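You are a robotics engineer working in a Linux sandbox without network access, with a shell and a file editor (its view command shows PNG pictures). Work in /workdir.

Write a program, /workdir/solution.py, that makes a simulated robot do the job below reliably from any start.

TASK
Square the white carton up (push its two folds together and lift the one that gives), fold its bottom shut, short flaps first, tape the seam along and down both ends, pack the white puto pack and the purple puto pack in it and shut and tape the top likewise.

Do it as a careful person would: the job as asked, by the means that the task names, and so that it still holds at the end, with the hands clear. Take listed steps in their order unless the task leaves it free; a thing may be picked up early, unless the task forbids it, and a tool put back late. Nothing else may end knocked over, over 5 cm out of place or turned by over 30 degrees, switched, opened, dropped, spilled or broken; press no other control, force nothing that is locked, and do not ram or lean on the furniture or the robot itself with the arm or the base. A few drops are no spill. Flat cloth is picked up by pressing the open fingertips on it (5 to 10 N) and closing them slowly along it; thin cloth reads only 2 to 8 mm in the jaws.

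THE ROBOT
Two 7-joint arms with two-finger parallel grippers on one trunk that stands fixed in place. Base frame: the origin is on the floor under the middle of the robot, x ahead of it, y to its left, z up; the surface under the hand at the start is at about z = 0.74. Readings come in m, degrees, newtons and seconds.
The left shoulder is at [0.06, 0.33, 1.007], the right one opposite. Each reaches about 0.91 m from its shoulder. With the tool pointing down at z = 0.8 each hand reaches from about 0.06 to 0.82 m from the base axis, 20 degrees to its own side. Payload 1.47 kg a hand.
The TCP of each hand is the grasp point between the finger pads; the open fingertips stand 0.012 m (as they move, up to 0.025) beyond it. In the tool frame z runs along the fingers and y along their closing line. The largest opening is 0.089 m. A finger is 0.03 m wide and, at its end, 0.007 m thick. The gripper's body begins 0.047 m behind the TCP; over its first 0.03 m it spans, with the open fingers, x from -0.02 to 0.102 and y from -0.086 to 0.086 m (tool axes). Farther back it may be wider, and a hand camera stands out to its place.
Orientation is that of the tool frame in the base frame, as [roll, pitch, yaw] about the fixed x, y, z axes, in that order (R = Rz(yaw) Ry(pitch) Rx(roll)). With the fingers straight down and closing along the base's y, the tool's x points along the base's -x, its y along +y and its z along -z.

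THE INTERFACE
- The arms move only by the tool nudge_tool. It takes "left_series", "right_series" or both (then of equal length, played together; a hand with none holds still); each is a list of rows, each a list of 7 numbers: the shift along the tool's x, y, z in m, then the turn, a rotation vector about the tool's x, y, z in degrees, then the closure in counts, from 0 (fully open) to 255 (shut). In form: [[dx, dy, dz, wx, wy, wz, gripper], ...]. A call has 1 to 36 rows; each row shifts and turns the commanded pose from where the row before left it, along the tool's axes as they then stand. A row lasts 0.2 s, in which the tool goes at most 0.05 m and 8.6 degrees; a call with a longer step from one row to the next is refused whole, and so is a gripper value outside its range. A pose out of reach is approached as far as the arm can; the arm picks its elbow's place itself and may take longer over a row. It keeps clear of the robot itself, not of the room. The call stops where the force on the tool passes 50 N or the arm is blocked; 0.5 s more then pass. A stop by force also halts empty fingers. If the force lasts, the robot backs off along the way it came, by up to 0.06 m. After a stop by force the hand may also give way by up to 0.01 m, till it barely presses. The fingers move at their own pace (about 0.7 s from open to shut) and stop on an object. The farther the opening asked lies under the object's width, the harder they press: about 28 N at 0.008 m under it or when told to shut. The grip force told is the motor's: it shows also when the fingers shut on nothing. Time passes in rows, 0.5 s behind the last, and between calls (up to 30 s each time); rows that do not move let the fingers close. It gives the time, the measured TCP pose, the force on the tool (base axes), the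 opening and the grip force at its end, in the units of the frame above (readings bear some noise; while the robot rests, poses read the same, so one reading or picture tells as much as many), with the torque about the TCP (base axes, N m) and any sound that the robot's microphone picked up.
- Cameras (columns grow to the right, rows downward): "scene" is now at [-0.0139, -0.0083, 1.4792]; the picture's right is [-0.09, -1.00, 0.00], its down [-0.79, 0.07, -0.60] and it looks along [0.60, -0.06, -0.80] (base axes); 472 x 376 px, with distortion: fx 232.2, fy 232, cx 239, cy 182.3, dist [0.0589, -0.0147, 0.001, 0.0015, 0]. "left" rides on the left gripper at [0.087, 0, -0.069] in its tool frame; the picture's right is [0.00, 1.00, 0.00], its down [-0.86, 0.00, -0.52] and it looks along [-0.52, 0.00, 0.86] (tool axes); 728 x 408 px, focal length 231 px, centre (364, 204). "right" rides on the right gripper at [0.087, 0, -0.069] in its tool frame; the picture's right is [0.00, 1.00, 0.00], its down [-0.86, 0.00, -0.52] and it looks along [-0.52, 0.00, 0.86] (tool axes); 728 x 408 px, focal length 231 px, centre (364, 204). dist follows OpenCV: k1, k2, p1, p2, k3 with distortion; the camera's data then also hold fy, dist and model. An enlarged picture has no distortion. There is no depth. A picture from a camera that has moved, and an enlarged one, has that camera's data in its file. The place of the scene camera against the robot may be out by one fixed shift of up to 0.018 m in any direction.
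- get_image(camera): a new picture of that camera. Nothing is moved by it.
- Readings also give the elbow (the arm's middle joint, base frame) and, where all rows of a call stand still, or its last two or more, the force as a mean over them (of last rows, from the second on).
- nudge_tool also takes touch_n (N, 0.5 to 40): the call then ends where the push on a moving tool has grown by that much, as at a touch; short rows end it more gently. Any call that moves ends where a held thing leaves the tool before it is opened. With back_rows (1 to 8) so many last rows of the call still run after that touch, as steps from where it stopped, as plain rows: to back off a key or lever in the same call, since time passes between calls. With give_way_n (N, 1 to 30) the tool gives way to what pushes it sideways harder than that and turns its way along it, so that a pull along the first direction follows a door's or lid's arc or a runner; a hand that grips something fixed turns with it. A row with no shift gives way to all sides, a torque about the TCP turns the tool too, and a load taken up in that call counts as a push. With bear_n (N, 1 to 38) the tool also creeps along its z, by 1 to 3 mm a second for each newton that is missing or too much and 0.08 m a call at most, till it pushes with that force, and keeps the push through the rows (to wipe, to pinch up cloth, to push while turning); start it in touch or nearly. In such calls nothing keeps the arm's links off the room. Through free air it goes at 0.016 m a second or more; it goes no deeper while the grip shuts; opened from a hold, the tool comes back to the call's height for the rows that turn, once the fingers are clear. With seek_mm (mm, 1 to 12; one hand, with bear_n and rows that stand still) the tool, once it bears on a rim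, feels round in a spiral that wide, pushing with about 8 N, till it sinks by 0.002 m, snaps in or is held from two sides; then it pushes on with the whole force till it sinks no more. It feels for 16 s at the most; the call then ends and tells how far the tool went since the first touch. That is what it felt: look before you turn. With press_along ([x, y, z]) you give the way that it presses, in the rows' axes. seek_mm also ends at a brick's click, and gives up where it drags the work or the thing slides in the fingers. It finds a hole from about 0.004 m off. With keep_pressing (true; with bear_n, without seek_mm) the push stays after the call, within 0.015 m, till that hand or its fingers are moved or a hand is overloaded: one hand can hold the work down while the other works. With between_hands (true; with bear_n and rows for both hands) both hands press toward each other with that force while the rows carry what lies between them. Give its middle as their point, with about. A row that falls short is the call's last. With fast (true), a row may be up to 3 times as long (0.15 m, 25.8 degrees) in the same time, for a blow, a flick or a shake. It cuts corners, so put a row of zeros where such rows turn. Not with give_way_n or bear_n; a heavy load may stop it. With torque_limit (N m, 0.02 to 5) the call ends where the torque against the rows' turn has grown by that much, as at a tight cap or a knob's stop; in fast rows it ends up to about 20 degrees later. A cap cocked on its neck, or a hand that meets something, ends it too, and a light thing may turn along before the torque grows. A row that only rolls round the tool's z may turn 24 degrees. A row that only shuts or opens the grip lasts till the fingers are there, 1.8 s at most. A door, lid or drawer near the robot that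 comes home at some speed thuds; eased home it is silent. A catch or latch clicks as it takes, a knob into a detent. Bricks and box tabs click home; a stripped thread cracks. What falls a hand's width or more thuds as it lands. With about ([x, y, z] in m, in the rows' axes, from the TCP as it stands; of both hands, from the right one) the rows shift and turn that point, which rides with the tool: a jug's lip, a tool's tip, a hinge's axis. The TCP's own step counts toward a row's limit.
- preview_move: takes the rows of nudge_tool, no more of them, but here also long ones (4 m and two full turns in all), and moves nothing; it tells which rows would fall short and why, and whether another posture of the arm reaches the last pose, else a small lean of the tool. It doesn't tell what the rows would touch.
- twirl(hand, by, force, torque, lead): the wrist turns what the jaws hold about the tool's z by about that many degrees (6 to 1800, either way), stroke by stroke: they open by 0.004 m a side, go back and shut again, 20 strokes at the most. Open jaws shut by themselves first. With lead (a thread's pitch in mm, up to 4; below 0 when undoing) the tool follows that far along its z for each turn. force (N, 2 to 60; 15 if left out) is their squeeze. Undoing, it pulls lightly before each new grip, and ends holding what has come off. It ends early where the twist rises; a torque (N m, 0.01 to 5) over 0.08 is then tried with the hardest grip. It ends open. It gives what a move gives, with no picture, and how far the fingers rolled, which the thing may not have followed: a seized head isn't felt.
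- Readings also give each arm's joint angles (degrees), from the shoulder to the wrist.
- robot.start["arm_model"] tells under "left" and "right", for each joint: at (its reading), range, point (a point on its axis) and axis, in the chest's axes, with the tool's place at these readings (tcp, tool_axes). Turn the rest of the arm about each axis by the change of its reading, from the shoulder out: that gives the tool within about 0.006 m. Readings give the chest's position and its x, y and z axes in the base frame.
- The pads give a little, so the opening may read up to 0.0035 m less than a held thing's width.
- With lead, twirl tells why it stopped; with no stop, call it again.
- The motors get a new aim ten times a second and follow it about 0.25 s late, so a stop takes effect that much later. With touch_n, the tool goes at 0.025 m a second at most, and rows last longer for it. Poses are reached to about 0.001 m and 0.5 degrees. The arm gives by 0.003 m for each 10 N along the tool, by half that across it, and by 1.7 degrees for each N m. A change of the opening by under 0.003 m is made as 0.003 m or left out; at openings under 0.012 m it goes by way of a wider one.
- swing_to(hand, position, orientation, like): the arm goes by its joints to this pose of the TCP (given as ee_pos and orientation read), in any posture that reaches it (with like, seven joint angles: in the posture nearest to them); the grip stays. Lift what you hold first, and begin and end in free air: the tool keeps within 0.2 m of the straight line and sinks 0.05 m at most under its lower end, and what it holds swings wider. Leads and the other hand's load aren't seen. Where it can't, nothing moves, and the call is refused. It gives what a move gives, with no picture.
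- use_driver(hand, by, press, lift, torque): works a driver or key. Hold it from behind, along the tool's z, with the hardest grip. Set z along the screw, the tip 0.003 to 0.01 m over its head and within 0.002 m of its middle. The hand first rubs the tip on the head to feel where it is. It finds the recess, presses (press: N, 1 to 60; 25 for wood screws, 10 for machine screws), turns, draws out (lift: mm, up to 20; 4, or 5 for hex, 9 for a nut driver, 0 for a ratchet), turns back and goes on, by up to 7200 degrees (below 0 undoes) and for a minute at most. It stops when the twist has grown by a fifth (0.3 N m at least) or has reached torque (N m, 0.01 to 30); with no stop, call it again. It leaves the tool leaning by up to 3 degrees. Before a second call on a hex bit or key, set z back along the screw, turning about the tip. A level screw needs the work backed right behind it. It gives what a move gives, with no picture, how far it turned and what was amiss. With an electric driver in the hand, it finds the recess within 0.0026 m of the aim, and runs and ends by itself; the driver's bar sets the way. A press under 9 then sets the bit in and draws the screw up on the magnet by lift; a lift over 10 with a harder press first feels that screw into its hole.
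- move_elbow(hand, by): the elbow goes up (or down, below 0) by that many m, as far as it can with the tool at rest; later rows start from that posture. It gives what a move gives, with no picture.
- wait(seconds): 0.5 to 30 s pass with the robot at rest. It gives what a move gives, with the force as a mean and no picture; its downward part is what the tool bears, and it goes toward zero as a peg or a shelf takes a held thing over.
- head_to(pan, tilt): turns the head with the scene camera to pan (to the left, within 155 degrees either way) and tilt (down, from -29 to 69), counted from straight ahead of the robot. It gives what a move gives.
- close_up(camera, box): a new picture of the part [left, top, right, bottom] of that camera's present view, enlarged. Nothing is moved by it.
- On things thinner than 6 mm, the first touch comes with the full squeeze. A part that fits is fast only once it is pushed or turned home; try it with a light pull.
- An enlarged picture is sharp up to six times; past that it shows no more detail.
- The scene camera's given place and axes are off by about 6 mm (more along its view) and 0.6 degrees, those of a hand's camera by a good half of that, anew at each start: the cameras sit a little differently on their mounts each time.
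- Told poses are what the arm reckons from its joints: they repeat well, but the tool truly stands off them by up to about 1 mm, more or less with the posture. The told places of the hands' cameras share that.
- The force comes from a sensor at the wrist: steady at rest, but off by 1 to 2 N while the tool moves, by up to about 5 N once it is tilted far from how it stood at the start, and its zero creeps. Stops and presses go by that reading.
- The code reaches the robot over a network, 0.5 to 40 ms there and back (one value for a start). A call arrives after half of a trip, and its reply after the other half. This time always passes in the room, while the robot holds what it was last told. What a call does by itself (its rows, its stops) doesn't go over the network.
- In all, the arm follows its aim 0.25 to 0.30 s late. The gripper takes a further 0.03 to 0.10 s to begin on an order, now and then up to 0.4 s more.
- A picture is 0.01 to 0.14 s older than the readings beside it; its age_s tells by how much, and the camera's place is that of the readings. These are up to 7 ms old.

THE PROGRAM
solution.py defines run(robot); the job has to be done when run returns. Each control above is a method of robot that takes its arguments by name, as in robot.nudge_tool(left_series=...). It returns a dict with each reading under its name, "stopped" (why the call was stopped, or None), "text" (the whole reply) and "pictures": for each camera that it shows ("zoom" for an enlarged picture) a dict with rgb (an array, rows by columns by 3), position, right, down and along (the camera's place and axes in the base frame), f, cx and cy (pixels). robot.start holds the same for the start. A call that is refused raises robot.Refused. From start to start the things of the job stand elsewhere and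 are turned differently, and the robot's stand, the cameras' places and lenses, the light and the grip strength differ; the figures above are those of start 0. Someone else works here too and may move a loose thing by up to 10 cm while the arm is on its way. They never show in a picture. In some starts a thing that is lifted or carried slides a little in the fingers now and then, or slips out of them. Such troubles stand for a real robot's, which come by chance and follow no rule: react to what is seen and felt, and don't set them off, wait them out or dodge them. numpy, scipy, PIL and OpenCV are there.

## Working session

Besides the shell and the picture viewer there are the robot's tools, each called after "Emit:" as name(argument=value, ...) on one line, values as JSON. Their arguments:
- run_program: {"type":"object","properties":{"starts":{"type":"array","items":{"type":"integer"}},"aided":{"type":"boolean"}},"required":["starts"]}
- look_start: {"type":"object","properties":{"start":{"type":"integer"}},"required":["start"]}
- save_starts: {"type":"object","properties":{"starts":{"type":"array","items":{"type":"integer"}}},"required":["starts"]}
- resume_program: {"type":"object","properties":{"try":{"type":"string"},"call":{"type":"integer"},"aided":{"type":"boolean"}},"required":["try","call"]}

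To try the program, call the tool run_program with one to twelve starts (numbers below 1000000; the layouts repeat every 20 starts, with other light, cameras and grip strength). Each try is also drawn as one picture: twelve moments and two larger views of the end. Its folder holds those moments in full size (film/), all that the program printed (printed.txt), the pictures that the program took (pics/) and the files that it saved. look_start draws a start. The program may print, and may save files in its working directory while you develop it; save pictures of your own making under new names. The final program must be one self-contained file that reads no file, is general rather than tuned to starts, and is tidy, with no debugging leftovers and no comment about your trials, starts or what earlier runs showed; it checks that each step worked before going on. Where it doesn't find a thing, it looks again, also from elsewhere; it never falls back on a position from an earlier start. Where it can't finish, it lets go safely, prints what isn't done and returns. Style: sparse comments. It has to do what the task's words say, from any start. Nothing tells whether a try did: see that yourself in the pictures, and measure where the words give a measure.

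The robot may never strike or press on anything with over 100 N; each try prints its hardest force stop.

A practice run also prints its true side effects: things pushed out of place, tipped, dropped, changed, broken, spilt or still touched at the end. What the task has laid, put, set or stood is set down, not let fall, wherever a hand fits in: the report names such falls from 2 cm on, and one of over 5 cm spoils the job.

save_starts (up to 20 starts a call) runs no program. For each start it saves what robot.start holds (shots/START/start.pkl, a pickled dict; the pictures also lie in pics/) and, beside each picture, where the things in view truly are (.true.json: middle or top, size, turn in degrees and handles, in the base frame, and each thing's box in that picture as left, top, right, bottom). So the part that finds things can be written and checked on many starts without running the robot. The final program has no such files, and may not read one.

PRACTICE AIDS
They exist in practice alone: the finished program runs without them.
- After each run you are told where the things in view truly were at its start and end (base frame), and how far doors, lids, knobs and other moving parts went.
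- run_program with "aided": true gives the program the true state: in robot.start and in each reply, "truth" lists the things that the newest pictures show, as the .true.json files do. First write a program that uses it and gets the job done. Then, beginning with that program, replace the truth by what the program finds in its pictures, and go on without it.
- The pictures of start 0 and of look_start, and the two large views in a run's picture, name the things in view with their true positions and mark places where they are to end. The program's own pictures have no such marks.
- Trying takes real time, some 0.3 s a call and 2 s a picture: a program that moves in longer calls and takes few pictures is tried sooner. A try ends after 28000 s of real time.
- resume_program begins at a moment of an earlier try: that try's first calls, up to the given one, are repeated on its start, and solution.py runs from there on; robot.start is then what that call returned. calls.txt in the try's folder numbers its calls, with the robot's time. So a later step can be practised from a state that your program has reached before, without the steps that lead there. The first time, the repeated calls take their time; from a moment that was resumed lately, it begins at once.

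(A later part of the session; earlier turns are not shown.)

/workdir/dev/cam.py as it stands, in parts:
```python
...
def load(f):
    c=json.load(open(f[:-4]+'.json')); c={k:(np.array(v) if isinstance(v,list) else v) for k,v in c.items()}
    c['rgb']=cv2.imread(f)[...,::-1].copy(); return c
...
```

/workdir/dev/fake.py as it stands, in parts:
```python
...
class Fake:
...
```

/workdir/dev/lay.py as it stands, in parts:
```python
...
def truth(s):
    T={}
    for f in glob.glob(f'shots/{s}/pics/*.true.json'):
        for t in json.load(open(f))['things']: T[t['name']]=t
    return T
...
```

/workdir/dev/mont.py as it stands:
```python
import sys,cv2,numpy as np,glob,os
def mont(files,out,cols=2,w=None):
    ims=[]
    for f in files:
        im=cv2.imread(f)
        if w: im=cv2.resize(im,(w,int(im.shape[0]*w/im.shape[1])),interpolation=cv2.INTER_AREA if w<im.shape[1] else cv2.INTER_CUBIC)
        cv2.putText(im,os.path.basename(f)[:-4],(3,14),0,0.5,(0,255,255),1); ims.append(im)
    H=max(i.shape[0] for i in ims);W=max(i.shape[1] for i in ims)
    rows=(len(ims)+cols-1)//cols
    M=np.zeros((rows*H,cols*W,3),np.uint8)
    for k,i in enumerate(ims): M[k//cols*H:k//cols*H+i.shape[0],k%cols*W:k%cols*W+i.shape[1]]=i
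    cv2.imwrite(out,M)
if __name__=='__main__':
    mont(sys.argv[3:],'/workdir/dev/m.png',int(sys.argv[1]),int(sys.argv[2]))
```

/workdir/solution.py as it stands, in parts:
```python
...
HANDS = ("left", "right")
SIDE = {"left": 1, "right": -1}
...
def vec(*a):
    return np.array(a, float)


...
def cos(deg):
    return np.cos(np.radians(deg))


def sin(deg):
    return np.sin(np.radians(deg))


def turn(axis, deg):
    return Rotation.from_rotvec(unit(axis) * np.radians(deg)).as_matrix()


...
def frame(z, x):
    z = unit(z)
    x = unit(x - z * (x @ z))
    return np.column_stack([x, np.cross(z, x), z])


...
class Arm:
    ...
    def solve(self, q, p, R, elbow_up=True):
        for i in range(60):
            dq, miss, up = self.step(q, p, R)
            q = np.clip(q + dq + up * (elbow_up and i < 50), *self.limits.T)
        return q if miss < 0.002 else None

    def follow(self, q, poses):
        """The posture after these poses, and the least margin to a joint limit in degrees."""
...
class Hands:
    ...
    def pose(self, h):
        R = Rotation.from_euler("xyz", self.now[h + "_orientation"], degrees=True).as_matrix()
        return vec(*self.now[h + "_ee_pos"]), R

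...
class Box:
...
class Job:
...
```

Emit:
run_program(starts=[6], aided=true)

```text
start 6: the program crashed; ended at 73 s after 47 calls; force stops 0; side effects: cake carton is still touched; cake carton right is still touched; cake carton back is still touched; cake carton left is still touched; picture: runs/036_start6/film.png
truly, at the start (base frame, m): white carton middle [0.516, -0.015, 0.741], turned -90.0 degrees; white puto pack middle [0.546, 0.17, 0.762], turned -2.0 degrees; white carton inside top [0.471, -0.015, 0.818], turned -90.0 degrees; purple puto pack middle [0.616, 0.321, 0.762], turned -161.0 degrees; white carton back bottom flap middle [0.428, -0.165, 0.75], turned to 0.0 degrees (shut 90.0, open 0.0); white carton back wall middle [0.516, -0.165, 0.75], turned to 178.0 degrees (shut 90.0, open 0.0); white carton front bottom flap middle [0.428, -0.015, 0.741], turned to 0.0 degrees (shut 90.0, open 0.0); white carton back top flap middle [0.604, -0.165, 0.75], turned to 0.0 degrees (shut 90.0, open 0.0); white carton left bottom flap middle [0.431, 0.02, 0.748], turned to 0.0 degrees (shut 90.0, open 0.0); white carton left wall middle [0.516, 0.02, 0.748], turned to 2.0 degrees (shut 90.0, open 0.0); white carton front top flap middle [0.604, -0.015, 0.741], turned to 0.0 degrees (shut 90.0, open 0.0); white carton left top flap middle [0.601, 0.02, 0.748], turned to 0.0 degrees (shut 90.0, open 0.0); red tape gun middle [0.54, -0.416, 0.769], turned 10.0 degrees
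truly, at the end (base frame, m): white carton middle [0.49, 0.051, 0.741], turned -90.0 degrees; white puto pack middle [0.461, 0.42, 0.762], turned 0.0 degrees; white carton inside top [0.445, 0.051, 0.818], turned -90.0 degrees; purple puto pack middle [0.46, 0.56, 0.762], turned -180.0 degrees; white carton left wall middle [0.49, 0.086, 0.754], turned to 6.6 degrees (shut 90.0, open 0.0); white carton right wall middle [0.49, -0.134, 0.75], turned to 6.6 degrees (shut 90.0, open 0.0); white carton left top flap middle [0.575, 0.087, 0.754], turned to 0.0 degrees (shut 90.0, open 0.0); white carton back wall middle [0.49, -0.098, 0.762], turned to 173.4 degrees (shut 90.0, open 0.0); white carton left bottom flap middle [0.405, 0.086, 0.754], turned to 0.0 degrees (shut 90.0, open 0.0); white carton right top flap middle [0.575, -0.134, 0.75], turned to -0.0 degrees (shut 90.0, open 0.0); white carton right bottom flap middle [0.406, -0.134, 0.75], turned to -0.0 degrees (shut 90.0, open 0.0); white carton back top flap middle [0.578, -0.098, 0.762], turned to 0.0 degrees (shut 90.0, open 0.0); white carton front top flap middle [0.578, 0.051, 0.742], turned to 0.0 degrees (shut 90.0, open 0.0); white carton back bottom flap middle [0.402, -0.098, 0.762], turned to 0.0 degrees (shut 90.0, open 0.0); white carton front bottom flap middle [0.402, 0.051, 0.742], turned to 0.0 degrees (shut 90.0, open 0.0); red tape gun middle [0.54, -0.416, 0.769], turned 10.0 degrees
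truly, parts that move: white carton back bottom flap turns from 90 (shut) to 0 (open) degrees: 0 at the start, 0 to 0 on the way, 0 at the end; white carton back wall turns from 90 (shut) to 0 (open) degrees: 178 at the start, 172.6 to 178 on the way, 173.4 at the end; white carton front bottom flap turns from 90 (shut) to 0 (open) degrees: 0 at the start, 0 to 0 on the way, 0 at the end; white carton back top flap turns from 90 (shut) to 0 (open) degrees: 0 at the start, 0 to 0 on the way, 0 at the end; white carton left bottom flap turns from 90 (shut) to 0 (open) degrees: 0 at the start, 0 to 0 on the way, 0 at the end; white carton left wall turns from 90 (shut) to 0 (open) degrees: 2 at the start, 2 to 7.4 on the way, 6.6 at the end; white carton front top flap turns from 90 (shut) to 0 (open) degrees: 0 at the start, 0 to 0 on the way, 0 at the end; white carton left top flap turns from 90 (shut) to 0 (open) degrees: 0 at the start, 0 to 0 on the way, 0 at the end
771] F[-0.1 0.2 0 ]  
40 clear_packs:346 l[0.459 0.42 0.911] F[-0.2 0.3 -0.2]  
44 slide_flat:364 l[0.516 0.122 0.964] F[0.2 0.3 0 ] q[11 7 14 110 -2 64 -64] r[0.516 -0.304 0.965] F[0 0 -0.2] q[-7 -2 10 120 1 62 92]  
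46 slide_flat:365 l[0.517 0.123 0.776] F[0 -0.1 0.1] r[0.517 -0.304 0.776] F[0 0.3 -0.1]  
47 slide_flat:366 l[0.516 0.123 0.765] F[0 0.5 0.3] r[0.517 -0.304 0.765] F[-0.1 0.1 -0.3]  
49 slide_flat:367 l[0.517 0.109 0.765] F[0.1 1.2 0 ] r[0.517 -0.29 0.765] F[0.3 -0.7 -0.1] row 9 (right hand): touch 
52 slide_flat:370 l[0.489 0.16 0.765] F[0 4.2 -0.2] e[-1 2 -1] r[0.489 -0.239 0.765] F[0.2 -3.9 -0.1] e[-1 -2 -1]  
54 slide_flat:371 l[0.488 0.174 0.884] F[0.2 0 -0.3] r[0.489 -0.253 0.884] F[0.2 0.1 -0.2]  
57 square:385 l[0.489 0.167 0.884] F[0.1 0.3 -0.4] q[ 7 3 11 129 10 46 11] r[0.49 -0.247 0.883] F[-0.1 0 -0.2] q[ 0 -0 7 133 13 47 -2]  
58 square:386 l[0.49 0.167 0.771] F[0.3 0.5 -0.5] r[0.49 -0.248 0.771] F[0.4 0.2 -0.3]  
60 square:388 l[0.489 0.167 0.765] F[0.2 0.3 -0.1] row 6 (left hand): touch 
62 square:388 r[0.489 -0.248 0.765] F[-0.2 0.2 0.2] row 5 (right hand): touch 
63 square:389 l[0.49 0.154 0.765] F[0.3 0.6 -0.5] r[0.489 -0.248 0.77 ] F[-0.2 -0.1 -0.2]  
66 square:390 r[0.49 -0.232 0.77 ] F[-0.3 -1 0 ] row 11 (right hand): touch 
67 square:398 r[0.489 -0.229 0.782] F[-0.1 -4.7 0 ] e[-1 -3 -0]  
68 square:401 r[0.489 -0.227 0.784] F[-0.1 -7 -0.3] e[-0 -4 -1]  
69 square:401 r[0.49 -0.225 0.784] F[-0.4 -9.3 -0.1] e[-0 -6 0]  
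69 square:401 r[0.491 -0.224 0.784] F[-0.2 -11.1 0.6] e[1 -7 1]  
70 square:401 r[0.49 -0.222 0.784] F[ 0 -13.1 0.7] e[1 -8 1]  
71 square:401 r[0.491 -0.221 0.784] F[-0.1 -15.4 0.9] e[ 1 -10 0]  
72 square:401 r[0.491 -0.218 0.783] F[-0.1 -17.5 1.6] e[ 1 -11 0]  
72 square:401 r[0.491 -0.217 0.783] F[-0.3 -19.5 1.5] e[ 1 -12 1]  
73 square:401 r[0.491 -0.216 0.783] F[ 0 -21.2 1.5] e[ 2 -14 1]  
Traceback (most recent call last):
  File "solution.py", line 643, in run
    j=Job(robot); j.survey(); j.clear_packs(); j.slide_flat(); PEEK=True; j.square(); j.look('lying')
                                                                          ~~~~~~~~^^
  File "solution.py", line 406, in square
    raise Trouble("the carton's fold doesn't give")
<run_path>.Trouble: the carton's fold doesn't give
```

```bash
cd /workdir; cat dev/ik3.py dev/log.sh dev/last.sh; cut -c1-200 /tmp/fake6.txt | head -120
```

```text
import sys; sys.path.insert(0,'dev')
from lib1 import *
import pickle
ST=pickle.load(open('/workdir/shots/0/start.pkl','rb'))
ARM={h:Arm(ST['arm_model'][h]) for h in HANDS}
def segd(a,b,c,d,n=9):
    s=np.linspace(0,1,n)[:,None]; P=a+s*(b-a); u=d-c; k=np.clip((P-c)@u/(u@u+1e-12),0,1)[:,None]
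    return np.linalg.norm(P-c-k*u,axis=1).min()
def caps(h,q):
    p,R,P,J=ARM[h].fk(q); A=J[3:].T
    sh=V(.06,.33*S[h],1.007); el=P[3]; w=p-0.247*R[:,2]
    k=sh+A[2]*((el-sh)@A[2]); f0=P[4]+A[4]*((el-P[4])@A[4]); f1=P[4]+A[4]*((w-P[4])@A[4])
    return dict(up=(sh,k,.06),el=(k,f0,.06),fore=(f0,f1,.048),wr=(f1,w,.048),hand=(w,p-.09*R[:,2],.048),cam=(p+R@V(.09,0,-.08),p+R@V(.04,0,-.16),.022),fing=(p-.07*R[:,2],p+.01*R[:,2],.025))
MAST=(V(-.08,0,.7),V(-.08,0,1.5),.03)
def clear(h,q,wall=-.66):
    c=caps(h,q); m=[]
    for n,(a,b,r) in c.items():
        m.append((segd(a,b,*MAST[:2])-r-MAST[2],n+'-mast'))
        m.append((min(a[1],b[1])-r-wall,n+'-wall'))
        if n in('up','el','fore','wr'): m.append((min(a[2],b[2])-r-.76,n+'-table'))
        if n in('fore','wr','hand','cam'):
            for s in(1,-1): m.append((segd(a,b,V(.06,.33*s,.74),V(.06,.33*s,1.007))-r-.065,n+'-base'))
        if n in('hand','cam'): m.append((segd(a,b,*c['up'][:2])-r-.06,n+'-up'))
    return min(m)
def track(h,q,path,step=0.03):
    a=ARM[h]; Q=[]; p0,R0=a.fk(q)[:2]; worst=0
    for p,R in path:
        rv=Rot.from_matrix(R@R0.T).as_rotvec(); n=int(max(1,np.linalg.norm(p-p0)/step,np.linalg.norm(rv)/0.12))+1
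        for k in range(1,n+1):
            pk=p0+(p-p0)*k/n; Rk=Rot.from_rotvec(rv*k/n).as_matrix()@R0
            for _ in range(2):
                e,J,P=a.err(q,pk,Rk); q=q+J.T@np.linalg.solve(J@J.T+1e-4*np.eye(6),e)
            Q.append(q); worst=max(worst,np.linalg.norm(e))
        p0,R0=p,R
    return np.array(Q),worst
def postures(h,p,R,n=40,seed=0):
    a=ARM[h]; rng=np.random.default_rng(seed); out=[]
    for i in range(n):
        q0=rng.uniform([-120,-80,-120,30,-170,-80,-170],[120,80,120,160,170,150,170])
        q,e=a.solve(q0,p,R,False,40)
        if e<1e-3: out.append(np.radians(q))
    return out
def margin(h,Q):
    L=ARM[h].lim; m=np.degrees(np.minimum(Q-L[:,0],L[:,1]-Q)); return m.min(),int(m.min(0).argmin())+1
def tape_path(C,al,top,p2=326):
    v=Rz(al)@X; t=np.cross(Z,v); T=V(C[0],C[1],top)
    return [gun(T+x*t+z*Z,psi,v) for x,z,psi in ((-.15,.05,268),(-.125,-.065,268),(-.125,.012,268),(-.05,.012,268),(0,.012,285),(.05,.012,305),(.125,.012,p2),(.125,-.07,p2),(.125,-.07,298),(.16,.05,298))]
if __name__=='__main__':
  for x in map(float,sys.argv[1:]):
   for y in (-.25,-.15,-.05,.05):
    o=f'{x} {y:5.2f}'
    for al in (0,15,30,45,60):
      path=tape_path((x,y),al,.9165); best=(-9,)
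      for q in postures('right',*path[0],n=24):
        Q,w=track('right',q,path)
        m,j=margin('right',Q); c=min(clear('right',k) for k in Q[::3]) if m>-20 else (-1,'')
        sc=min(m/500,c[0],0.05-w*5)
        if sc>best[0]: best=(sc,m,j,c,np.degrees(q).round(),np.degrees(Q[-8]).round())
      if len(best)>1: print(x,y,al,f'{best[0]:.3f} J{best[2]} {best[1]:.0f} {best[3][0]:.3f} {best[3][1]}',best[4],best[5],flush=True)
#!/bin/bash
cat $(ls -d /workdir/runs/* | tail -1)/printed.txt | cut -c1-${1:-170}
#!/bin/bash
# last.sh cols width n [pattern]: montage of the last n pictures of the newest run
d=$(ls -d /workdir/runs/* | tail -1)
python3 /workdir/dev/mont.py $1 $2 $(ls $d/pics/*${4}*.png | grep -v '/000_' | tail -n $3)
1 survey:314 l[0.4122 0.2113 1.1196] F[0 0 0] r[0.4409 -0.1408 1.1199] F[0 0 0]  
5 survey:315 SW l[0.4202 0.1799 1.0801] F[0 0 0] q[12 -21 1 121 16 77 101]  
9 survey:315 SW r[0.4202 -0.3401 1.0801] F[0 0 0] q[-11 -21 0 120 15 84 77]  
12 take_pack:327 l[0.616 0.321 0.94 ] F[0 0 0] q[7 18 -7 99 2 64 18]  
12 take_pack:327 l[0.616 0.321 0.94 ] F[0 0 0] q[7 18 -7 99 2 64 18]  
14 take_pack:332 l[0.616 0.321 0.771] F[0 0 0]  
15 take_pack:333 l[0.616 0.321 0.771] F[0 0 0]  
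18 clear_packs:343 l[0.46 0.56 0.777] F[0 0 0]  
19 clear_packs:344 l[0.46 0.56 0.772] F[0 0 0] touch 
20 clear_packs:345 l[0.46 0.56 0.772] F[0 0 0]  
21 clear_packs:346 l[0.46 0.56 0.912] F[0 0 0]  
24 take_pack:327 l[0.546 0.17 0.94 ] F[0 0 0] q[11 9 8 110 -1 61 17]  
25 take_pack:327 l[0.546 0.17 0.94 ] F[0 0 0] q[11 9 8 110 -1 61 17]  
27 take_pack:332 l[0.546 0.17 0.771] F[0 0 0]  
27 take_pack:333 l[0.546 0.17 0.771] F[0 0 0]  
31 clear_packs:343 l[0.46 0.42 0.777] F[0 0 0]  
32 clear_packs:344 l[0.46 0.42 0.772] F[0 0 0] touch 
32 clear_packs:345 l[0.46 0.42 0.772] F[0 0 0]  
34 clear_packs:346 l[0.46 0.42 0.912] F[0 0 0]  
37 slide_flat:364 l[0.516 0.123 0.9645] F[0 0 0] q[13 6 12 110 -1 64 -65] r[0.516 -0.305 0.9645] F[0 0 0] q[-8 -2 11 120 0 62 93]  
39 slide_flat:365 l[0.516 0.123 0.7765] F[0 0 0] r[0.516 -0.305 0.7765] F[0 0 0]  
40 slide_flat:366 l[0.516 0.123 0.7657] F[0 0 0] r[0.516 -0.305 0.7657] F[0 0 0]  
42 slide_flat:367 l[0.516 0.111 0.7657] F[0 0 0] r[0.516 -0.293 0.7657] F[0 0 0] touch 
45 slide_flat:370 l[0.49 0.16 0.7657] F[0 0 0] r[0.49 -0.24 0.7657] F[0 0 0]  
46 slide_flat:371 l[0.49 0.174 0.8845] F[0 0 0] r[0.49 -0.254 0.8845] F[0 0 0]  
49 square:385 l[0.49 0.1664 0.8843] F[0 0 0] q[10 3 8 129 10 46 11] r[0.49 -0.2473 0.8841] F[0 0 0] q[-4 -0 11 132 14 47 -2]  
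50 square:386 l[0.49 0.1664 0.7723] F[0 0 0] r[0.49 -0.2473 0.7721] F[0 0 0]  
51 square:388 l[0.49 0.1664 0.7663] F[0 0 0] touch 
53 square:388 r[0.49 -0.2473 0.7661] F[0 0 0] touch 
54 square:389 l[0.49 0.1544 0.7666] F[0 0 0] r[0.49 -0.2473 0.7716] F[0 0 0]  
56 square:390 r[0.49 -0.2313 0.7716] F[0 0 0] touch 
57 square:398 r[0.49 -0.2253 0.7841] F[0 0 0]  
58 square:401 r[0.49 -0.222 0.7862] F[0 0 0]  
59 square:409 r[0.49 -0.2208 0.8038] F[0 0 0] l[0.49 0.1544 0.7666] F[0 0 0]  
61 square:409 r[0.49 -0.2128 0.8277] F[0 0 0] l[0.49 0.1544 0.7666] F[0 0 0]  
62 square:409 r[0.49 -0.1932 0.8602] F[0 0 0] l[0.49 0.1544 0.7666] F[0 0 0]  
64 square:409 r[0.49 -0.1657 0.8868] F[0 0 0] l[0.49 0.1586 0.7668] F[0 0 0]  
65 square:409 r[0.49 -0.132 0.9055] F[0 0 0] l[0.49 0.1621 0.7663] F[0 0 0]  
66 square:409 r[0.49 -0.1021 0.9139] F[0 0 0] l[0.49 0.1651 0.7654] F[0 0 0]  
68 square:411 l[0.49 0.2051 0.7854] F[0 0 0]  
70 square:412 l[0.49 0.3651 0.9454] F[0 0 0]  
71 square:414 r[0.49 -0.0684 0.9148] F[0 0 0]  
73 square:414 r[0.49 -0.0428 0.9103] F[0 0 0]  
74 square:414 r[0.49 -0.0184 0.9014] F[0 0 0]  
75 square:414 r[0.49 0.0041 0.8884] F[0 0 0]  
79 square:416 r[0.49 0.0253 0.8704] F[0 0 0] touch 
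92 square:419 r[0.49 -0.1077 0.9161] F[0 0 0]  
93 square:420 r[0.49 -0.1377 0.9961] F[0 0 0]  
96 look:309 l[0.49 0.295 1.08 ] F[0 0 0] q[-33 -10 27 109 20 83 80] r[0.49 -0.225 1.08 ] F[0 0 0] q[-7 -9 12 110 17 79 91]  
97 tip_over:445 l[0.4816 0.219 0.9767] F[0 0 0] q[-14 -27 21 152 76 35 28] r[0.4816 -0.149 0.9767] F[0 0 0] q[18 -21 6 150 74 16 38]  
99 tip_over:447 l[0.4816 0.184 0.8367] F[0 0 0] r[0.4816 -0.114 0.8367] F[0 0 0]  
101 tip_over:448 l[0.4816 0.1729 0.8367] F[0 0 0] r[0.4816 -0.1029 0.8367] F[0 0 0] touch 
101 tip_over:450 l[0.4816 0.1694 0.8367] F[0 0 0] r[0.4816 -0.0994 0.8367] F[0 0 0]  
107 tip_over:452 l[0.5087 0.0244 0.8819] F[0 0 0] r[0.5087 -0.2444 0.8819] F[0 0 0]  
108 tip_over:454 l[0.5087 0.0244 0.8759] F[0 0 0] r[0.5087 -0.2444 0.8759] F[0 0 0] touch 
109 tip_over:455 l[0.5087 0.0444 0.8759] F[0 0 0] r[0.5087 -0.2644 0.8759] F[0 0 0]  
111 tip_over:456 l[0.5087 0.0844 0.9959] F[0 0 0] r[0.5087 -0.3044 0.9959] F[0 0 0]  
112 look:309 l[0.49 0.15 1.08] F[0 0 0] q[-16 -8 29 107 19 76 99] r[0.49 -0.37 1.08] F[0 0 0] q[ 0 -7 -13 107 13 84 76]  
114 fold_short:471 l[0.49 0.0548 1.0462] F[0 0 0] q[-10 0 38 106 14 67 112] r[0.49 -0.2748 1.0462] F[0 0 0] q[ 6 -10 -6 115 15 75 86]  
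115 fold_short:472 l[0.49 0.0498 0.9842] F[0 0 0] r[0.49 -0.2698 0.9842] F[0 0 0]  
120 fold_short:473 l[0.49 -0.0401 0.9233] F[0 0 0] r[0.49 -0.1799 0.9233] F[0 0 0]  
129 fold_short:475 l[0.49 -0.0309 0.9651] F[0 0 0] r[0.49 -0.1891 0.9651] F[0 0 0]  
131 fold_short:476 l[0.49 -0.0009 1.0651] F[0 0 0] r[0.49 -0.2191 1.0651] F[0 0 0]  
132 look:309 l[0.49 0.15 1.08] F[0 0 0] q[-17 -8 31 107 19 76 99] r[0.49 -0.37 1.08] F[0 0 0] q[ 1 -7 -13 107 13 84 76]  
136 fold_near:490 SW r[0.3882 -0.1101 1.0611] F[0 0 0] q[ 41 -29 -0 134 -15 60 -134]  
139 fold_near:490 l[0.5161 -0.1099 1.0476] F[0 0 0] q[30 51 41 32 -27 106 52] r[0.388 -0.11 1.061] F[0 0 0] q[ 41 -29 -0 134 -15 60 -134]  
140 fold_near:491 l[0.5163 -0.11 0.9777] F[0 0 0] r[0.401 -0.11 1.0253] F[0 0 0]  
142 fold_near:492 l[0.5163 -0.11 0.9167] F[0 0 0]  
143 fold_near:493 r[0.4061 -0.11 1.0112] F[0 0 0]  
147 fold_near:494 r[0.4547 -0.11 0.9935] F[0 0 0]  
148 fold_near:496 l[0.5257 -0.1048 1.0413] F[0 0 0] e[-11 5 -5]  
150 fold_near:497 r[0.4805 -0.11 0.9488] F[0 0 0]  
156 fold_near:500 r[0.453 -0.11 0.9982] F[0 0 0]  
157 fold_near:501 r[0.453 -0.11 1.0882] F[0 0 0]  
161 look:309 SW l[0.4902 0.1499 1.0801] F[0 0 0] q[ 9 -7 7 108 16 75 102]  
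165 look:309 SW r[0.4902 -0.3701 1.0801] F[0 0 0] q[-8 -7 -5 107 14 84 75]  
166 look:309 r[0.49 -0.37 1.08] F[0 0 0] q[-8 -7 -5 107 14 84 75]  
170 fold_far:506 SW r[0.5746 -0.1101 1.0655] F[0 0 0] q[ 21 20 2 75 0 88 -157]  
171 fold_far:506 r[0.5744 -0.11 1.0654] F[0 0 0] q[ 21 20 2 75 0 88 -157]  
172 fold_far:507 r[0.5724 -0.11 1.0274] F[0 0 0]  
173 fold_far:508 r[0.5716 -0.11 1.0125] F[0 0 0]  
178 fold_far:509 r[0.4964 -0.11 0.9436] F[0 0 0]  
184 fold_far:512 r[0.5234 -0.11 0.9998] F[0 0 0]  
185 fold_far:513 r[0.5234 -0.11 1.0898] F[0 0 0]  
189 look:309 SW r[0.4902 -0.3701 1.0801] F[0 0 0] q[-8 -7 -5 107 14 84 75]  
189 look:309 l[0.49 0.15 1.08] F[0 0 0] q[ 9 -7 7 108 16 75 102] r[0.49 -0.37 1.08] F[0 0 0] q[-8 -7 -5 107 14 84 75]  
193 take_gun:526 r[0.4858 -0.4428 0.9694] F[0 0 0] q[18 -29 -38 156 10 13 -40]  
194 take_gun:528 r[0.4858 -0.4428 0.8294] F[0 0 0]  
196 take_gun:529 r[0.4858 -0.4428 0.7694] F[0 0 0]  
196 take_gun:530 r[0.4858 -0.4428 0.7694] F[0 0 0]  
200 take_gun:533 r[0.49 -0.28 1.17] F[0 0 0]  
202 tape:556 l[0.49 -0.076 1.0576] F[0 0 0] q[24 17 20 83 2 73 132]  
203 tape:557 l[0.49 -0.076 0.9976] F[0 0 0]  
205 tape:558 l[0.49 -0.076 0.9366] F[0 0 0]  
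209 tape:560 SW r[0.4908 -0.2985 1.1753] F[0 0 0] q[ 45 -45 -28 134 -40 49 -146]  
210 tape:561 r[0.4906 -0.2904 1.0552] F[0 0 0]  
212 tape:563 r[0.4906 -0.2769 1.0552] F[0 0 0] touch 
214 tape:566 r[0.4906 -0.2739 1.1152] F[0 0 0]  
217 tape:567 r[0.4906 -0.2054 1.1267] F[0 0 0]  
219 tape:569 l[0.49 -0.046 1.0066] F[0 0 0]  
222 tape:570 l[0.35 0.45 1.1 ] F[0 0 0] q[-3 -29 -19 121 1 91 70]  
224 tape:571 l[0.2 0.68 1.1 ] F[0 0 0] q[-8 -19 -52 105 -9 97 32]  
226 tape:573 r[0.4906 -0.0972 1.13 ] F[0 0 0]  
229 tape:573 r[0.4906 0.0202 1.1101] F[0 0 0]  
231 tape:573 r[0.4906 0.1367 1.0683] F[0 0 0]  
234 tape:575 r[0.4906 0.1627 1.0563] F[0 0 0]  
235 tape:576 r[0.4906 0.1527 1.0493] F[0 0 0]  
238 tape:577 r[0.4906 0.1457 0.9943] F[0 0 0]  
240 tape:579 r[0.4906 0.053 1.05 ] F[0 0 0]  
242 tape:580 r[0.4906 0.0937 1.048 ] F[0 0 0]  
247 tape:581 r[0.4906 -0.2984 1.1752] F[0 0 0]  
251 put_gun:538 SW r[0.4902 -0.2801 1.1701] F[0 0 0] q[10 -40 -1 139 -12 35 16]  
255 put_gun:539 r[0.4858 -0.4428 0.7814] F[0 0 0]  
256 put_gun:540 r[0.4858 -0.4428 0.7734] F[0 0 0] touch 
257 put_gun:541 r[0.4858 -0.4428 0.7734] F[0 0 0]  
258 put_gun:542 r[0.4501 -0.4491 0.8178] F[0 0 0]  
260 put_gun:543 r[0.4501 -0.4491 1.0178] F[0 0 0]  
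264 look:309 l[0.49 0.15 1.08] F[0 0 0] q[ 9 -7 6 108 16 75 102] r[0.49 -0.37 1.08] F[0 0 0] q[ 2 -7 -14 107 13 84 76]  
265 tip_over:445 l[0.4816 0.074 1.0242] F[0 0 0] q[29 -19 5 146 49 11 68] r[0.4816 -0.294 1.0242] F[0 0 0] q[14 -32 -18 150 44 35 43]  
267 tip_over:447 l[0.4816 0.039 0.8842] F[0 0 0] r[0.4816 -0.259 0.8842] F[0 0 0]  
```

```bash
cd /workdir; cat > /tmp/t1.py <<'E'
import sys; sys.path.insert(0,'/workdir/dev'); sys.path.insert(0,'/workdir')
from fake import *
from solution import *
r=Fake(14); j=Job(r); H=j.hands
import ik3
for wx in (.38,.40,.42,.44,.49):
 for y0 in (0.035,-.11):
  for a0 in (-38,-30,-22):
   box=Box((wx,y0),0,'lying'); after=Box((wx,-.11),0,'inverted')
   middle = box.centre + (box.height + 0.008) * Z
   aim = turn(box.left, a0) @ -Z
   def pinch(h, half, up=0.0):
            out = SIDE[h] * box.left
            R = frame(cos(30) * aim - sin(30) * out, out)
            return middle + half * out + up * Z - R @ vec(-0.014, 0, 0.0238), R, 110
   lifted = max(box.height, after.height) + 0.055
   def carried(pose, s, height):
            R = turn(Z, -box.yaw * s) @ turn(box.left, 90 * s)
            centre = box.centre + s * (after.centre - box.centre) + height * Z
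            return centre + R @ (pose[0] - box.centre - box.height * Z), R @ pose[1]
   o=f'{wx} {y0} {a0}'
   for h in HANDS:
     path=[pinch(h, 0.16, 0.14), pinch(h, 0.125)] + [carried(pinch(h, 0.11), s, lifted) for s in np.linspace(0,1,6)]
     arm=H.arms[h]; best=(-99,)
     for roll in (0,-110,110):
        q=arm.solve(np.radians([0, 0, 0, 110, 0, 70, roll]), *path[0][:2])
        if q is None: continue
        qe,m=arm.follow(q,path)
        if m>best[0]: best=(m,np.degrees(q).round(),np.degrees(qe).round())
     o+=f' {h} {best[0]:.0f} '+' '.join(map(str,best[1:]))
   print(o)
E
python3 /tmp/t1.py | tr -d '.' | sed 's/  */ /g'
```

```text
038 0035 -38 left -90 [ 8 -58 4 174 54 33 52] [171 -80 -95 65 159 -88 -21] right -90 [ 28 -49 6 173 52 15 68] [ 5 19 -11 109 29 106 91]
038 0035 -30 left 8 [ 5 -52 3 168 47 41 59] [ 16 28 3 100 45 99 113] right -90 [ 24 -47 4 168 43 25 75] [ 0 25 -6 104 28 111 95]
038 0035 -22 left 13 [ 3 -46 2 162 42 48 64] [ 11 34 8 96 45 103 118] right 15 [ 20 -42 3 162 39 35 79] [ 14 33 -24 98 33 121 93]
038 -011 -38 left -90 [ 38 -34 12 166 52 1 78] [171 -79 -98 65 161 -88 -23] right 4 [-18 -56 2 170 56 52 33] [-15 19 11 110 25 103 96]
038 -011 -30 left -90 [ 37 -35 6 163 37 13 90] [ 19 28 -0 100 46 100 113] right 8 [-17 -50 2 165 49 56 41] [-14 25 10 105 25 109 100]
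038 -011 -22 left -90 [ 34 -33 3 158 35 23 93] [ 30 35 -16 95 54 111 112] right 12 [-17 -44 2 159 42 60 48] [-14 31 10 100 26 114 104]
04 0035 -38 left -90 [ 9 -50 3 170 58 30 47] [ 14 26 5 100 42 93 111] right -90 [ 27 -43 5 169 58 13 60] [ 6 23 -13 104 30 107 91]
04 0035 -30 left 12 [ 5 -46 3 165 49 38 56] [ 14 32 5 95 44 100 115] right -90 [ 23 -41 3 164 47 24 70] [ 15 31 -25 98 34 117 91]
04 0035 -22 left 17 [ 3 -41 2 159 43 46 62] [ 10 38 8 90 45 105 119] right 19 [ 19 -37 2 159 41 34 75] [ 10 36 -20 93 34 123 95]
04 -011 -38 left -99 right 9 [-15 -49 2 167 58 48 31] [-13 22 9 105 25 104 96]
04 -011 -30 left -90 [ 35 -30 5 160 42 12 84] [ 21 32 -4 94 47 102 113] right 12 [-15 -44 2 162 50 52 40] [-13 28 9 99 25 110 101]
04 -011 -22 left 25 [ 32 -29 3 155 38 23 89] [ 28 39 -15 89 54 113 113] right 16 [-15 -39 2 156 43 57 48] [-12 34 8 94 26 116 105]
042 0035 -38 left 14 [ 9 -44 3 166 61 28 43] [ 14 30 4 95 42 95 112] right -90 [ 27 -37 4 164 63 13 53] [ 147 -82 -95 68 155 -105 -33]
042 0035 -30 left 17 [ 6 -40 2 162 51 36 53] [ 12 36 7 89 43 101 116] right 19 [ 22 -35 3 161 49 23 66] [ 12 34 -22 92 34 118 92]
042 0035 -22 left 20 [ 3 -35 2 156 44 44 61] [ 9 41 9 84 44 107 121] right 23 [ 18 -32 2 155 43 33 73] [ 7 39 -16 87 34 124 98]
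042 -011 -38 left -90 [ 39 -25 7 158 65 1 61] [ 24 30 -8 94 46 99 109] right 13 [-13 -43 2 164 60 45 29] [-12 26 8 99 25 106 97]
042 -011 -30 left -90 [ 34 -26 5 156 46 13 79] [ 21 36 -6 89 48 105 113] right 16 [-13 -39 2 159 51 50 39] [-12 32 8 93 26 112 102]
042 -011 -22 left 28 [ 30 -25 3 152 40 24 85] [ 23 42 -10 83 52 113 116] right 20 [-13 -34 1 153 44 55 48] [-11 38 7 88 27 119 106]
044 0035 -38 left 18 [ 9 -38 2 162 64 27 39] [ 13 33 5 89 41 97 113] right -90 [ 26 -32 3 160 67 13 48] [ 13 31 -23 92 34 113 90]
044 0035 -30 left 21 [ 6 -35 2 158 53 35 51] [ 10 39 8 83 42 103 118] right 23 [ 21 -31 3 157 52 23 62] [ 7 37 -17 86 34 119 95]
044 0035 -22 left 24 [ 3 -31 2 153 45 43 59] [ 9 45 9 78 44 109 123] right 27 [ 17 -28 2 152 44 33 70] [ 3 43 -13 80 34 126 100]
044 -011 -38 left -90 [ 38 -22 5 154 70 1 54] [ 26 34 -12 88 48 102 109] right 18 [-11 -37 2 160 62 42 28] [-11 29 7 94 26 107 98]
044 -011 -30 left 28 [ 32 -22 5 153 49 13 74] [ 21 40 -7 82 49 108 114] right 20 [-12 -34 2 155 52 47 38] [-11 36 7 87 26 114 103]
044 -011 -22 left 32 [ 28 -21 4 148 42 24 82] [ 18 45 -5 77 51 114 119] right 24 [-12 -29 1 150 45 53 47] [-10 42 6 81 28 121 107]
049 0035 -38 left 28 [ 9 -25 1 153 69 26 32] [ 10 44 8 72 39 102 118] right 30 [ 23 -21 2 151 72 15 38] [ 4 40 -13 76 34 117 95]
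049 0035 -30 left 31 [ 6 -23 2 149 55 33 47] [ 9 51 10 64 41 109 123] right 33 [ 18 -20 3 148 56 24 56] [ 0 47 -9 68 34 124 101]
049 0035 -22 left 34 [ 3 -19 1 144 46 41 57] [ 8 58 11 56 43 116 129] right 36 [ 14 -17 3 143 46 33 66] [ -3 54 -5 59 36 131 108]
049 -011 -38 left 27 [ 45 -13 -7 145 71 3 47] [ 23 44 -13 71 50 108 112] right 27 [ -8 -25 1 152 65 38 25] [ -8 40 5 77 27 113 101]
049 -011 -30 left 37 [ 25 -13 7 144 54 16 66] [ 12 51 4 64 44 110 122] right 30 [ -8 -22 1 147 54 44 37] [ -8 47 5 69 28 121 106]
049 -011 -22 left 41 [ 21 -12 7 139 45 26 76] [ 11 58 6 56 46 117 128] right 34 [ -9 -18 0 142 45 50 47] [ -8 54 5 60 31 129 112]
```

```bash
cd /workdir; cat dev/lay.py dev/cam.py dev/top.py dev/mont.py; ls dev shots/0 shots/0/pics; python3 - <<'E'
import json
for t in json.load(open('/workdir/shots/0/pics/000_scene.true.json'))[:40]: print(str(t)[:260])
E
```

```text
import sys,pickle,json,glob; sys.path.insert(0,'dev')
from cam import *
from top import ortho
def truth(s):
    T={}
    for f in glob.glob(f'shots/{s}/pics/*.true.json'):
        for t in json.load(open(f))['things']: T[t['name']]=t
    return T
if __name__=='__main__':
  ims=[]; res=0.004; x=(1.05,0.1); y=(0.75,-0.85)
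  for s in range(20):
    T=truth(s); I=T.get('white carton inside')
    c=pickle.load(open(f'shots/{s}/start.pkl','rb'))['pictures']['scene']
    im=ortho(c,res=res,x=x,y=y); im=np.clip(im*(120/im.mean()),0,255).astype(np.uint8)
    px=lambda p:(int((y[0]-p[1])/res),int((x[0]-p[0])/res))
    def box(p,yaw,a,b,col):
        e=np.array([np.cos(np.radians(yaw)),np.sin(np.radians(yaw))]); n=np.array([-e[1],e[0]])
        cv2.polylines(im,[np.array([px(np.array(p[:2])+i*e+j*n) for i,j in ((a[0],b[0]),(a[1],b[0]),(a[1],b[1]),(a[0],b[1]))])],True,col)
    lw=T.get('white carton left wall'); bw=T.get('white carton back wall')
    if lw and bw:
        d=np.array(bw['centre'])-lw['centre']; yaw=np.degrees(np.arctan2(d[1],d[0])); box(lw['centre'],yaw,(-.075,.297),(-.125,.125),(255,0,255))
        print(s,np.round(np.array(lw['centre'])+d*0.111/0.185,3)[:2],round(yaw))
    for n in ('white puto pack','purple puto pack'): box(T[n]['centre'],T[n]['yaw'],(-.098,.098),(-.028,.028),(0,255,255))
    if 'red tape gun' in T: box(T['red tape gun']['centre'],T['red tape gun']['yaw'],(-.154,.154),(-.063,.063),(255,0,0))
    im[12::25,::5]=(255,255,0); im[::5,12::25]=(255,255,0); im[::2,187]=(255,0,0); im[137,::2]=(255,0,0)
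    cv2.putText(im,str(s),(3,14),0,0.5,(0,255,255),2); ims.append(im)
  cv2.imwrite('dev/m.png',np.vstack([np.hstack(ims[i*4:i*4+4]) for i in range(5)])[...,::-1])
import json,numpy as np,cv2
np.set_printoptions(precision=4,suppress=True,linewidth=160)
def load(f):
    c=json.load(open(f[:-4]+'.json')); c={k:(np.array(v) if isinstance(v,list) else v) for k,v in c.items()}
    c['rgb']=cv2.imread(f)[...,::-1].copy(); return c
def ray(c,u,v):
    x,y=(u-c['cx'])/c['f'],(v-c['cy'])/c.get('fy',c['f'])
    if 'dist' in c:
        x,y=cv2.undistortPoints(np.array([[[x,y]]],float),np.eye(3),c['dist'])[0,0]
    d=c['along']+x*c['right']+y*c['down']; return d/np.linalg.norm(d)
def onz(c,u,v,z):
    d=ray(c,u,v); return c['position']+d*(z-c['position'][2])/d[2]
def tri(obs):
    A=np.zeros((3,3));b=np.zeros(3)
    for c,u,v in obs:
        d=ray(c,u,v);P=np.eye(3)-np.outer(d,d);A+=P;b+=P@c['position']
    return np.linalg.solve(A,b)
def proj(c,P):
    P=np.asarray(P,float)-c['position']; x=P@c['right']/(P@c['along']); y=P@c['down']/(P@c['along'])
    if 'dist' in c:
        k1,k2,p1,p2,k3=c['dist']; r2=x*x+y*y; k=1+k1*r2+k2*r2*r2
        x,y=x*k+2*p1*x*y+p2*(r2+2*x*x),y*k+p1*(r2+2*y*y)+2*p2*x*y
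    return np.stack([c['cx']+c['f']*x,c['cy']+c.get('fy',c['f'])*y],-1)
import sys,pickle; sys.path.insert(0,'dev')
from cam import *
def ortho(c,z=0.74,res=0.004,x=(1.15,0.1),y=(0.6,-0.95)):
    ys,xs=np.meshgrid(np.arange(y[0],y[1],-res),np.arange(x[0],x[1],-res))
    uv=proj(c,np.stack([xs,ys,np.full_like(xs,z)],-1)).astype(np.float32)
    return cv2.remap(c['rgb'],uv[...,0]-.5,uv[...,1]-.5,cv2.INTER_CUBIC)
if __name__=='__main__':
  ims=[]
  for s in (1,2,3,5,6,7,8,9,10,11,14,15):
    c=pickle.load(open(f'shots/{s}/start.pkl','rb'))['pictures']['scene']
    im=ortho(c); im=np.clip(im*(130/im.mean()),0,255).astype(np.uint8)
    im[12::25,::3]=(255,255,0); im[::3,::25]=(255,255,0); im[:,150]=(255,0,0); im[162]=(255,0,0)
    cv2.putText(im,str(s),(3,14),0,0.5,(0,255,255),2); ims.append(im)
  cv2.imwrite('dev/m.png',np.vstack([np.hstack(ims[i*4:i*4+4]) for i in range(3)])[...,::-1])
  for s in range(20):
    for cn in ('scene','left','right'):
      for t in json.load(open(f'shots/{s}/pics/000_{cn}.true.json'))['things']:
        if t['name']=='carton leaflet': print(s,t['centre'],t['yaw'],t['size']); break
      else: continue
      break
import sys,cv2,numpy as np,glob,os
def mont(files,out,cols=2,w=None):
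    ims=[]
    for f in files:
        im=cv2.imread(f)
        if w: im=cv2.resize(im,(w,int(im.shape[0]*w/im.shape[1])),interpolation=cv2.INTER_AREA if w<im.shape[1] else cv2.INTER_CUBIC)
        cv2.putText(im,os.path.basename(f)[:-4],(3,14),0,0.5,(0,255,255),1); ims.append(im)
    H=max(i.shape[0] for i in ims);W=max(i.shape[1] for i in ims)
    rows=(len(ims)+cols-1)//cols
    M=np.zeros((rows*H,cols*W,3),np.uint8)
    for k,i in enumerate(ims): M[k//cols*H:k//cols*H+i.shape[0],k%cols*W:k%cols*W+i.shape[1]]=i
    cv2.imwrite(out,M)
if __name__=='__main__':
    mont(sys.argv[3:],'/workdir/dev/m.png',int(sys.argv[1]),int(sys.argv[2]))
dev:
build.sh
cam.py
exp.py
fake.py
g.py
g2.py
ik.py
ik2.py
ik3.py
ik4.py
kin.py
last.sh
lay.py
lib0.py
lib1.py
log.sh
m.png
m1.png
mont.py
o0.742.png
o0.785.png
ov.py
src
tab.py
top.py

shots/0:
pics
start.pkl

shots/0/pics:
000_left.json
000_left.png
000_left.true.json
000_right.json
000_right.png
000_right.true.json
000_scene.json
000_scene.png
000_scene.true.jsonTraceback (most recent call last):
  File "<stdin>", line 2, in <module>
KeyError: slice(None, 40, None)
```

```bash
cd /workdir; python3 dev/lay.py >/dev/null; python3 - <<'E'
import sys; sys.path.insert(0,'dev')
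from lay import *
for s in range(20):
    T=truth(s); lw=T.get('white carton left wall'); bw=T.get('white carton back wall'); d=np.array(bw['centre'])-lw['centre']
    f=lambda n:(T[n]['centre'][:2],T[n]['yaw']) if n in T else None
    print(s,np.round(np.array(lw['centre'])+d*0.111/0.185,3)[:2],round(np.degrees(np.arctan2(d[1],d[0]))),'W',f('white puto pack'),'P',f('purple puto pack'),'G',f('red tape gun'),'L',f('carton leaflet'),[n for n in T if 'white carton' not in n and 'puto' not in n and 'gun' not in n and 'leafl' not in n])
E
```

```text
0 [ 0.469 -0.227] -102 W ([0.525, 0.056], -4.0) P ([0.614, 0.177], -11.0) G ([0.6, -0.454], 28.0) L None []
1 [ 0.481 -0.172] -73 W ([0.425, 0.087], 13.0) P ([0.54, 0.217], -20.0) G None L None []
2 [ 0.38  -0.306] -117 W ([0.467, -0.045], -7.0) P ([0.381, 0.123], 143.0) G ([0.48, -0.55], 9.0) L ([0.715, -0.232], -88.0) ['steamer cloth']
3 [ 0.366 -0.091] -90 W ([0.424, 0.156], 0.0) P ([0.381, 0.318], 57.0) G None L ([0.735, -0.09], -90.0) []
4 [ 0.471 -0.131] -113 W ([0.546, 0.198], 14.0) P ([0.474, 0.313], 10.0) G ([0.541, -0.434], 27.0) L None []
5 [ 0.348 -0.247] -100 W ([0.523, 0.027], -173.0) P ([0.358, 0.167], -153.0) G None L ([0.747, -0.157], -89.0) []
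6 [ 0.516 -0.091] -90 W ([0.546, 0.17], -2.0) P ([0.616, 0.321], -161.0) G ([0.54, -0.416], 10.0) L None []
7 [ 0.52 -0.12] -103 W ([0.481, 0.16], 176.0) P ([0.483, 0.319], -67.0) G ([0.578, -0.458], 16.0) L ([0.835, 0.035], -92.0) []
8 [ 0.502 -0.196] -65 W ([0.543, 0.059], -7.0) P ([0.456, 0.2], 15.0) G ([0.481, -0.487], -3.0) L None []
9 [ 0.59  -0.243] -84 W ([0.572, 0.013], -11.0) P ([0.514, 0.165], 20.0) G ([0.618, -0.567], -5.0) L None []
10 [ 0.541 -0.106] -106 W ([0.542, 0.16], 176.0) P ([0.613, 0.264], 13.0) G ([0.547, -0.409], -3.0) L None []
11 [ 0.367 -0.197] -111 W ([0.432, 0.076], 158.0) P ([0.459, 0.221], 163.0) G ([0.492, -0.549], 20.0) L ([0.712, -0.129], -74.0) ['steamer cloth']
12 [ 0.39  -0.213] -100 W ([0.425, 0.05], -3.0) P ([0.471, 0.225], 129.0) G None L ([0.71, -0.187], -92.0) []
13 [ 0.401 -0.137] -117 W ([0.494, 0.134], -14.0) P ([0.536, 0.291], -27.0) G ([0.498, -0.4], 14.0) L ([0.823, -0.116], -105.0) ['steamer cloth']
14 [ 0.405 -0.278] -16 W ([0.502, -0.014], -31.0) P ([0.389, 0.118], -1.0) G ([0.384, -0.612], 16.0) L ([0.761, -0.111], -102.0) ['steamer cloth']
15 [ 0.583 -0.152] -99 W ([0.562, 0.101], 3.0) P ([0.616, 0.253], 173.0) G None L None []
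16 [ 0.516 -0.141] -90 W ([0.546, 0.12], -2.0) P ([0.489, 0.246], -7.0) G ([0.54, -0.466], 10.0) L None []
17 [ 0.516 -0.252] -101 W ([0.492, 0.011], -5.0) P ([0.455, 0.165], -60.0) G ([0.487, -0.536], 18.0) L ([0.823, -0.268], -106.0) ['steamer cloth']
18 [ 0.464 -0.15 ] -91 W ([0.496, 0.113], -165.0) P ([0.505, 0.26], -28.0) G ([0.55, -0.504], 9.0) L ([0.749, -0.047], -99.0) []
19 [ 0.492 -0.173] -118 W ([0.598, 0.133], 2.0) P ([0.534, 0.26], 164.0) G ([0.529, -0.493], 16.0) L None []
```

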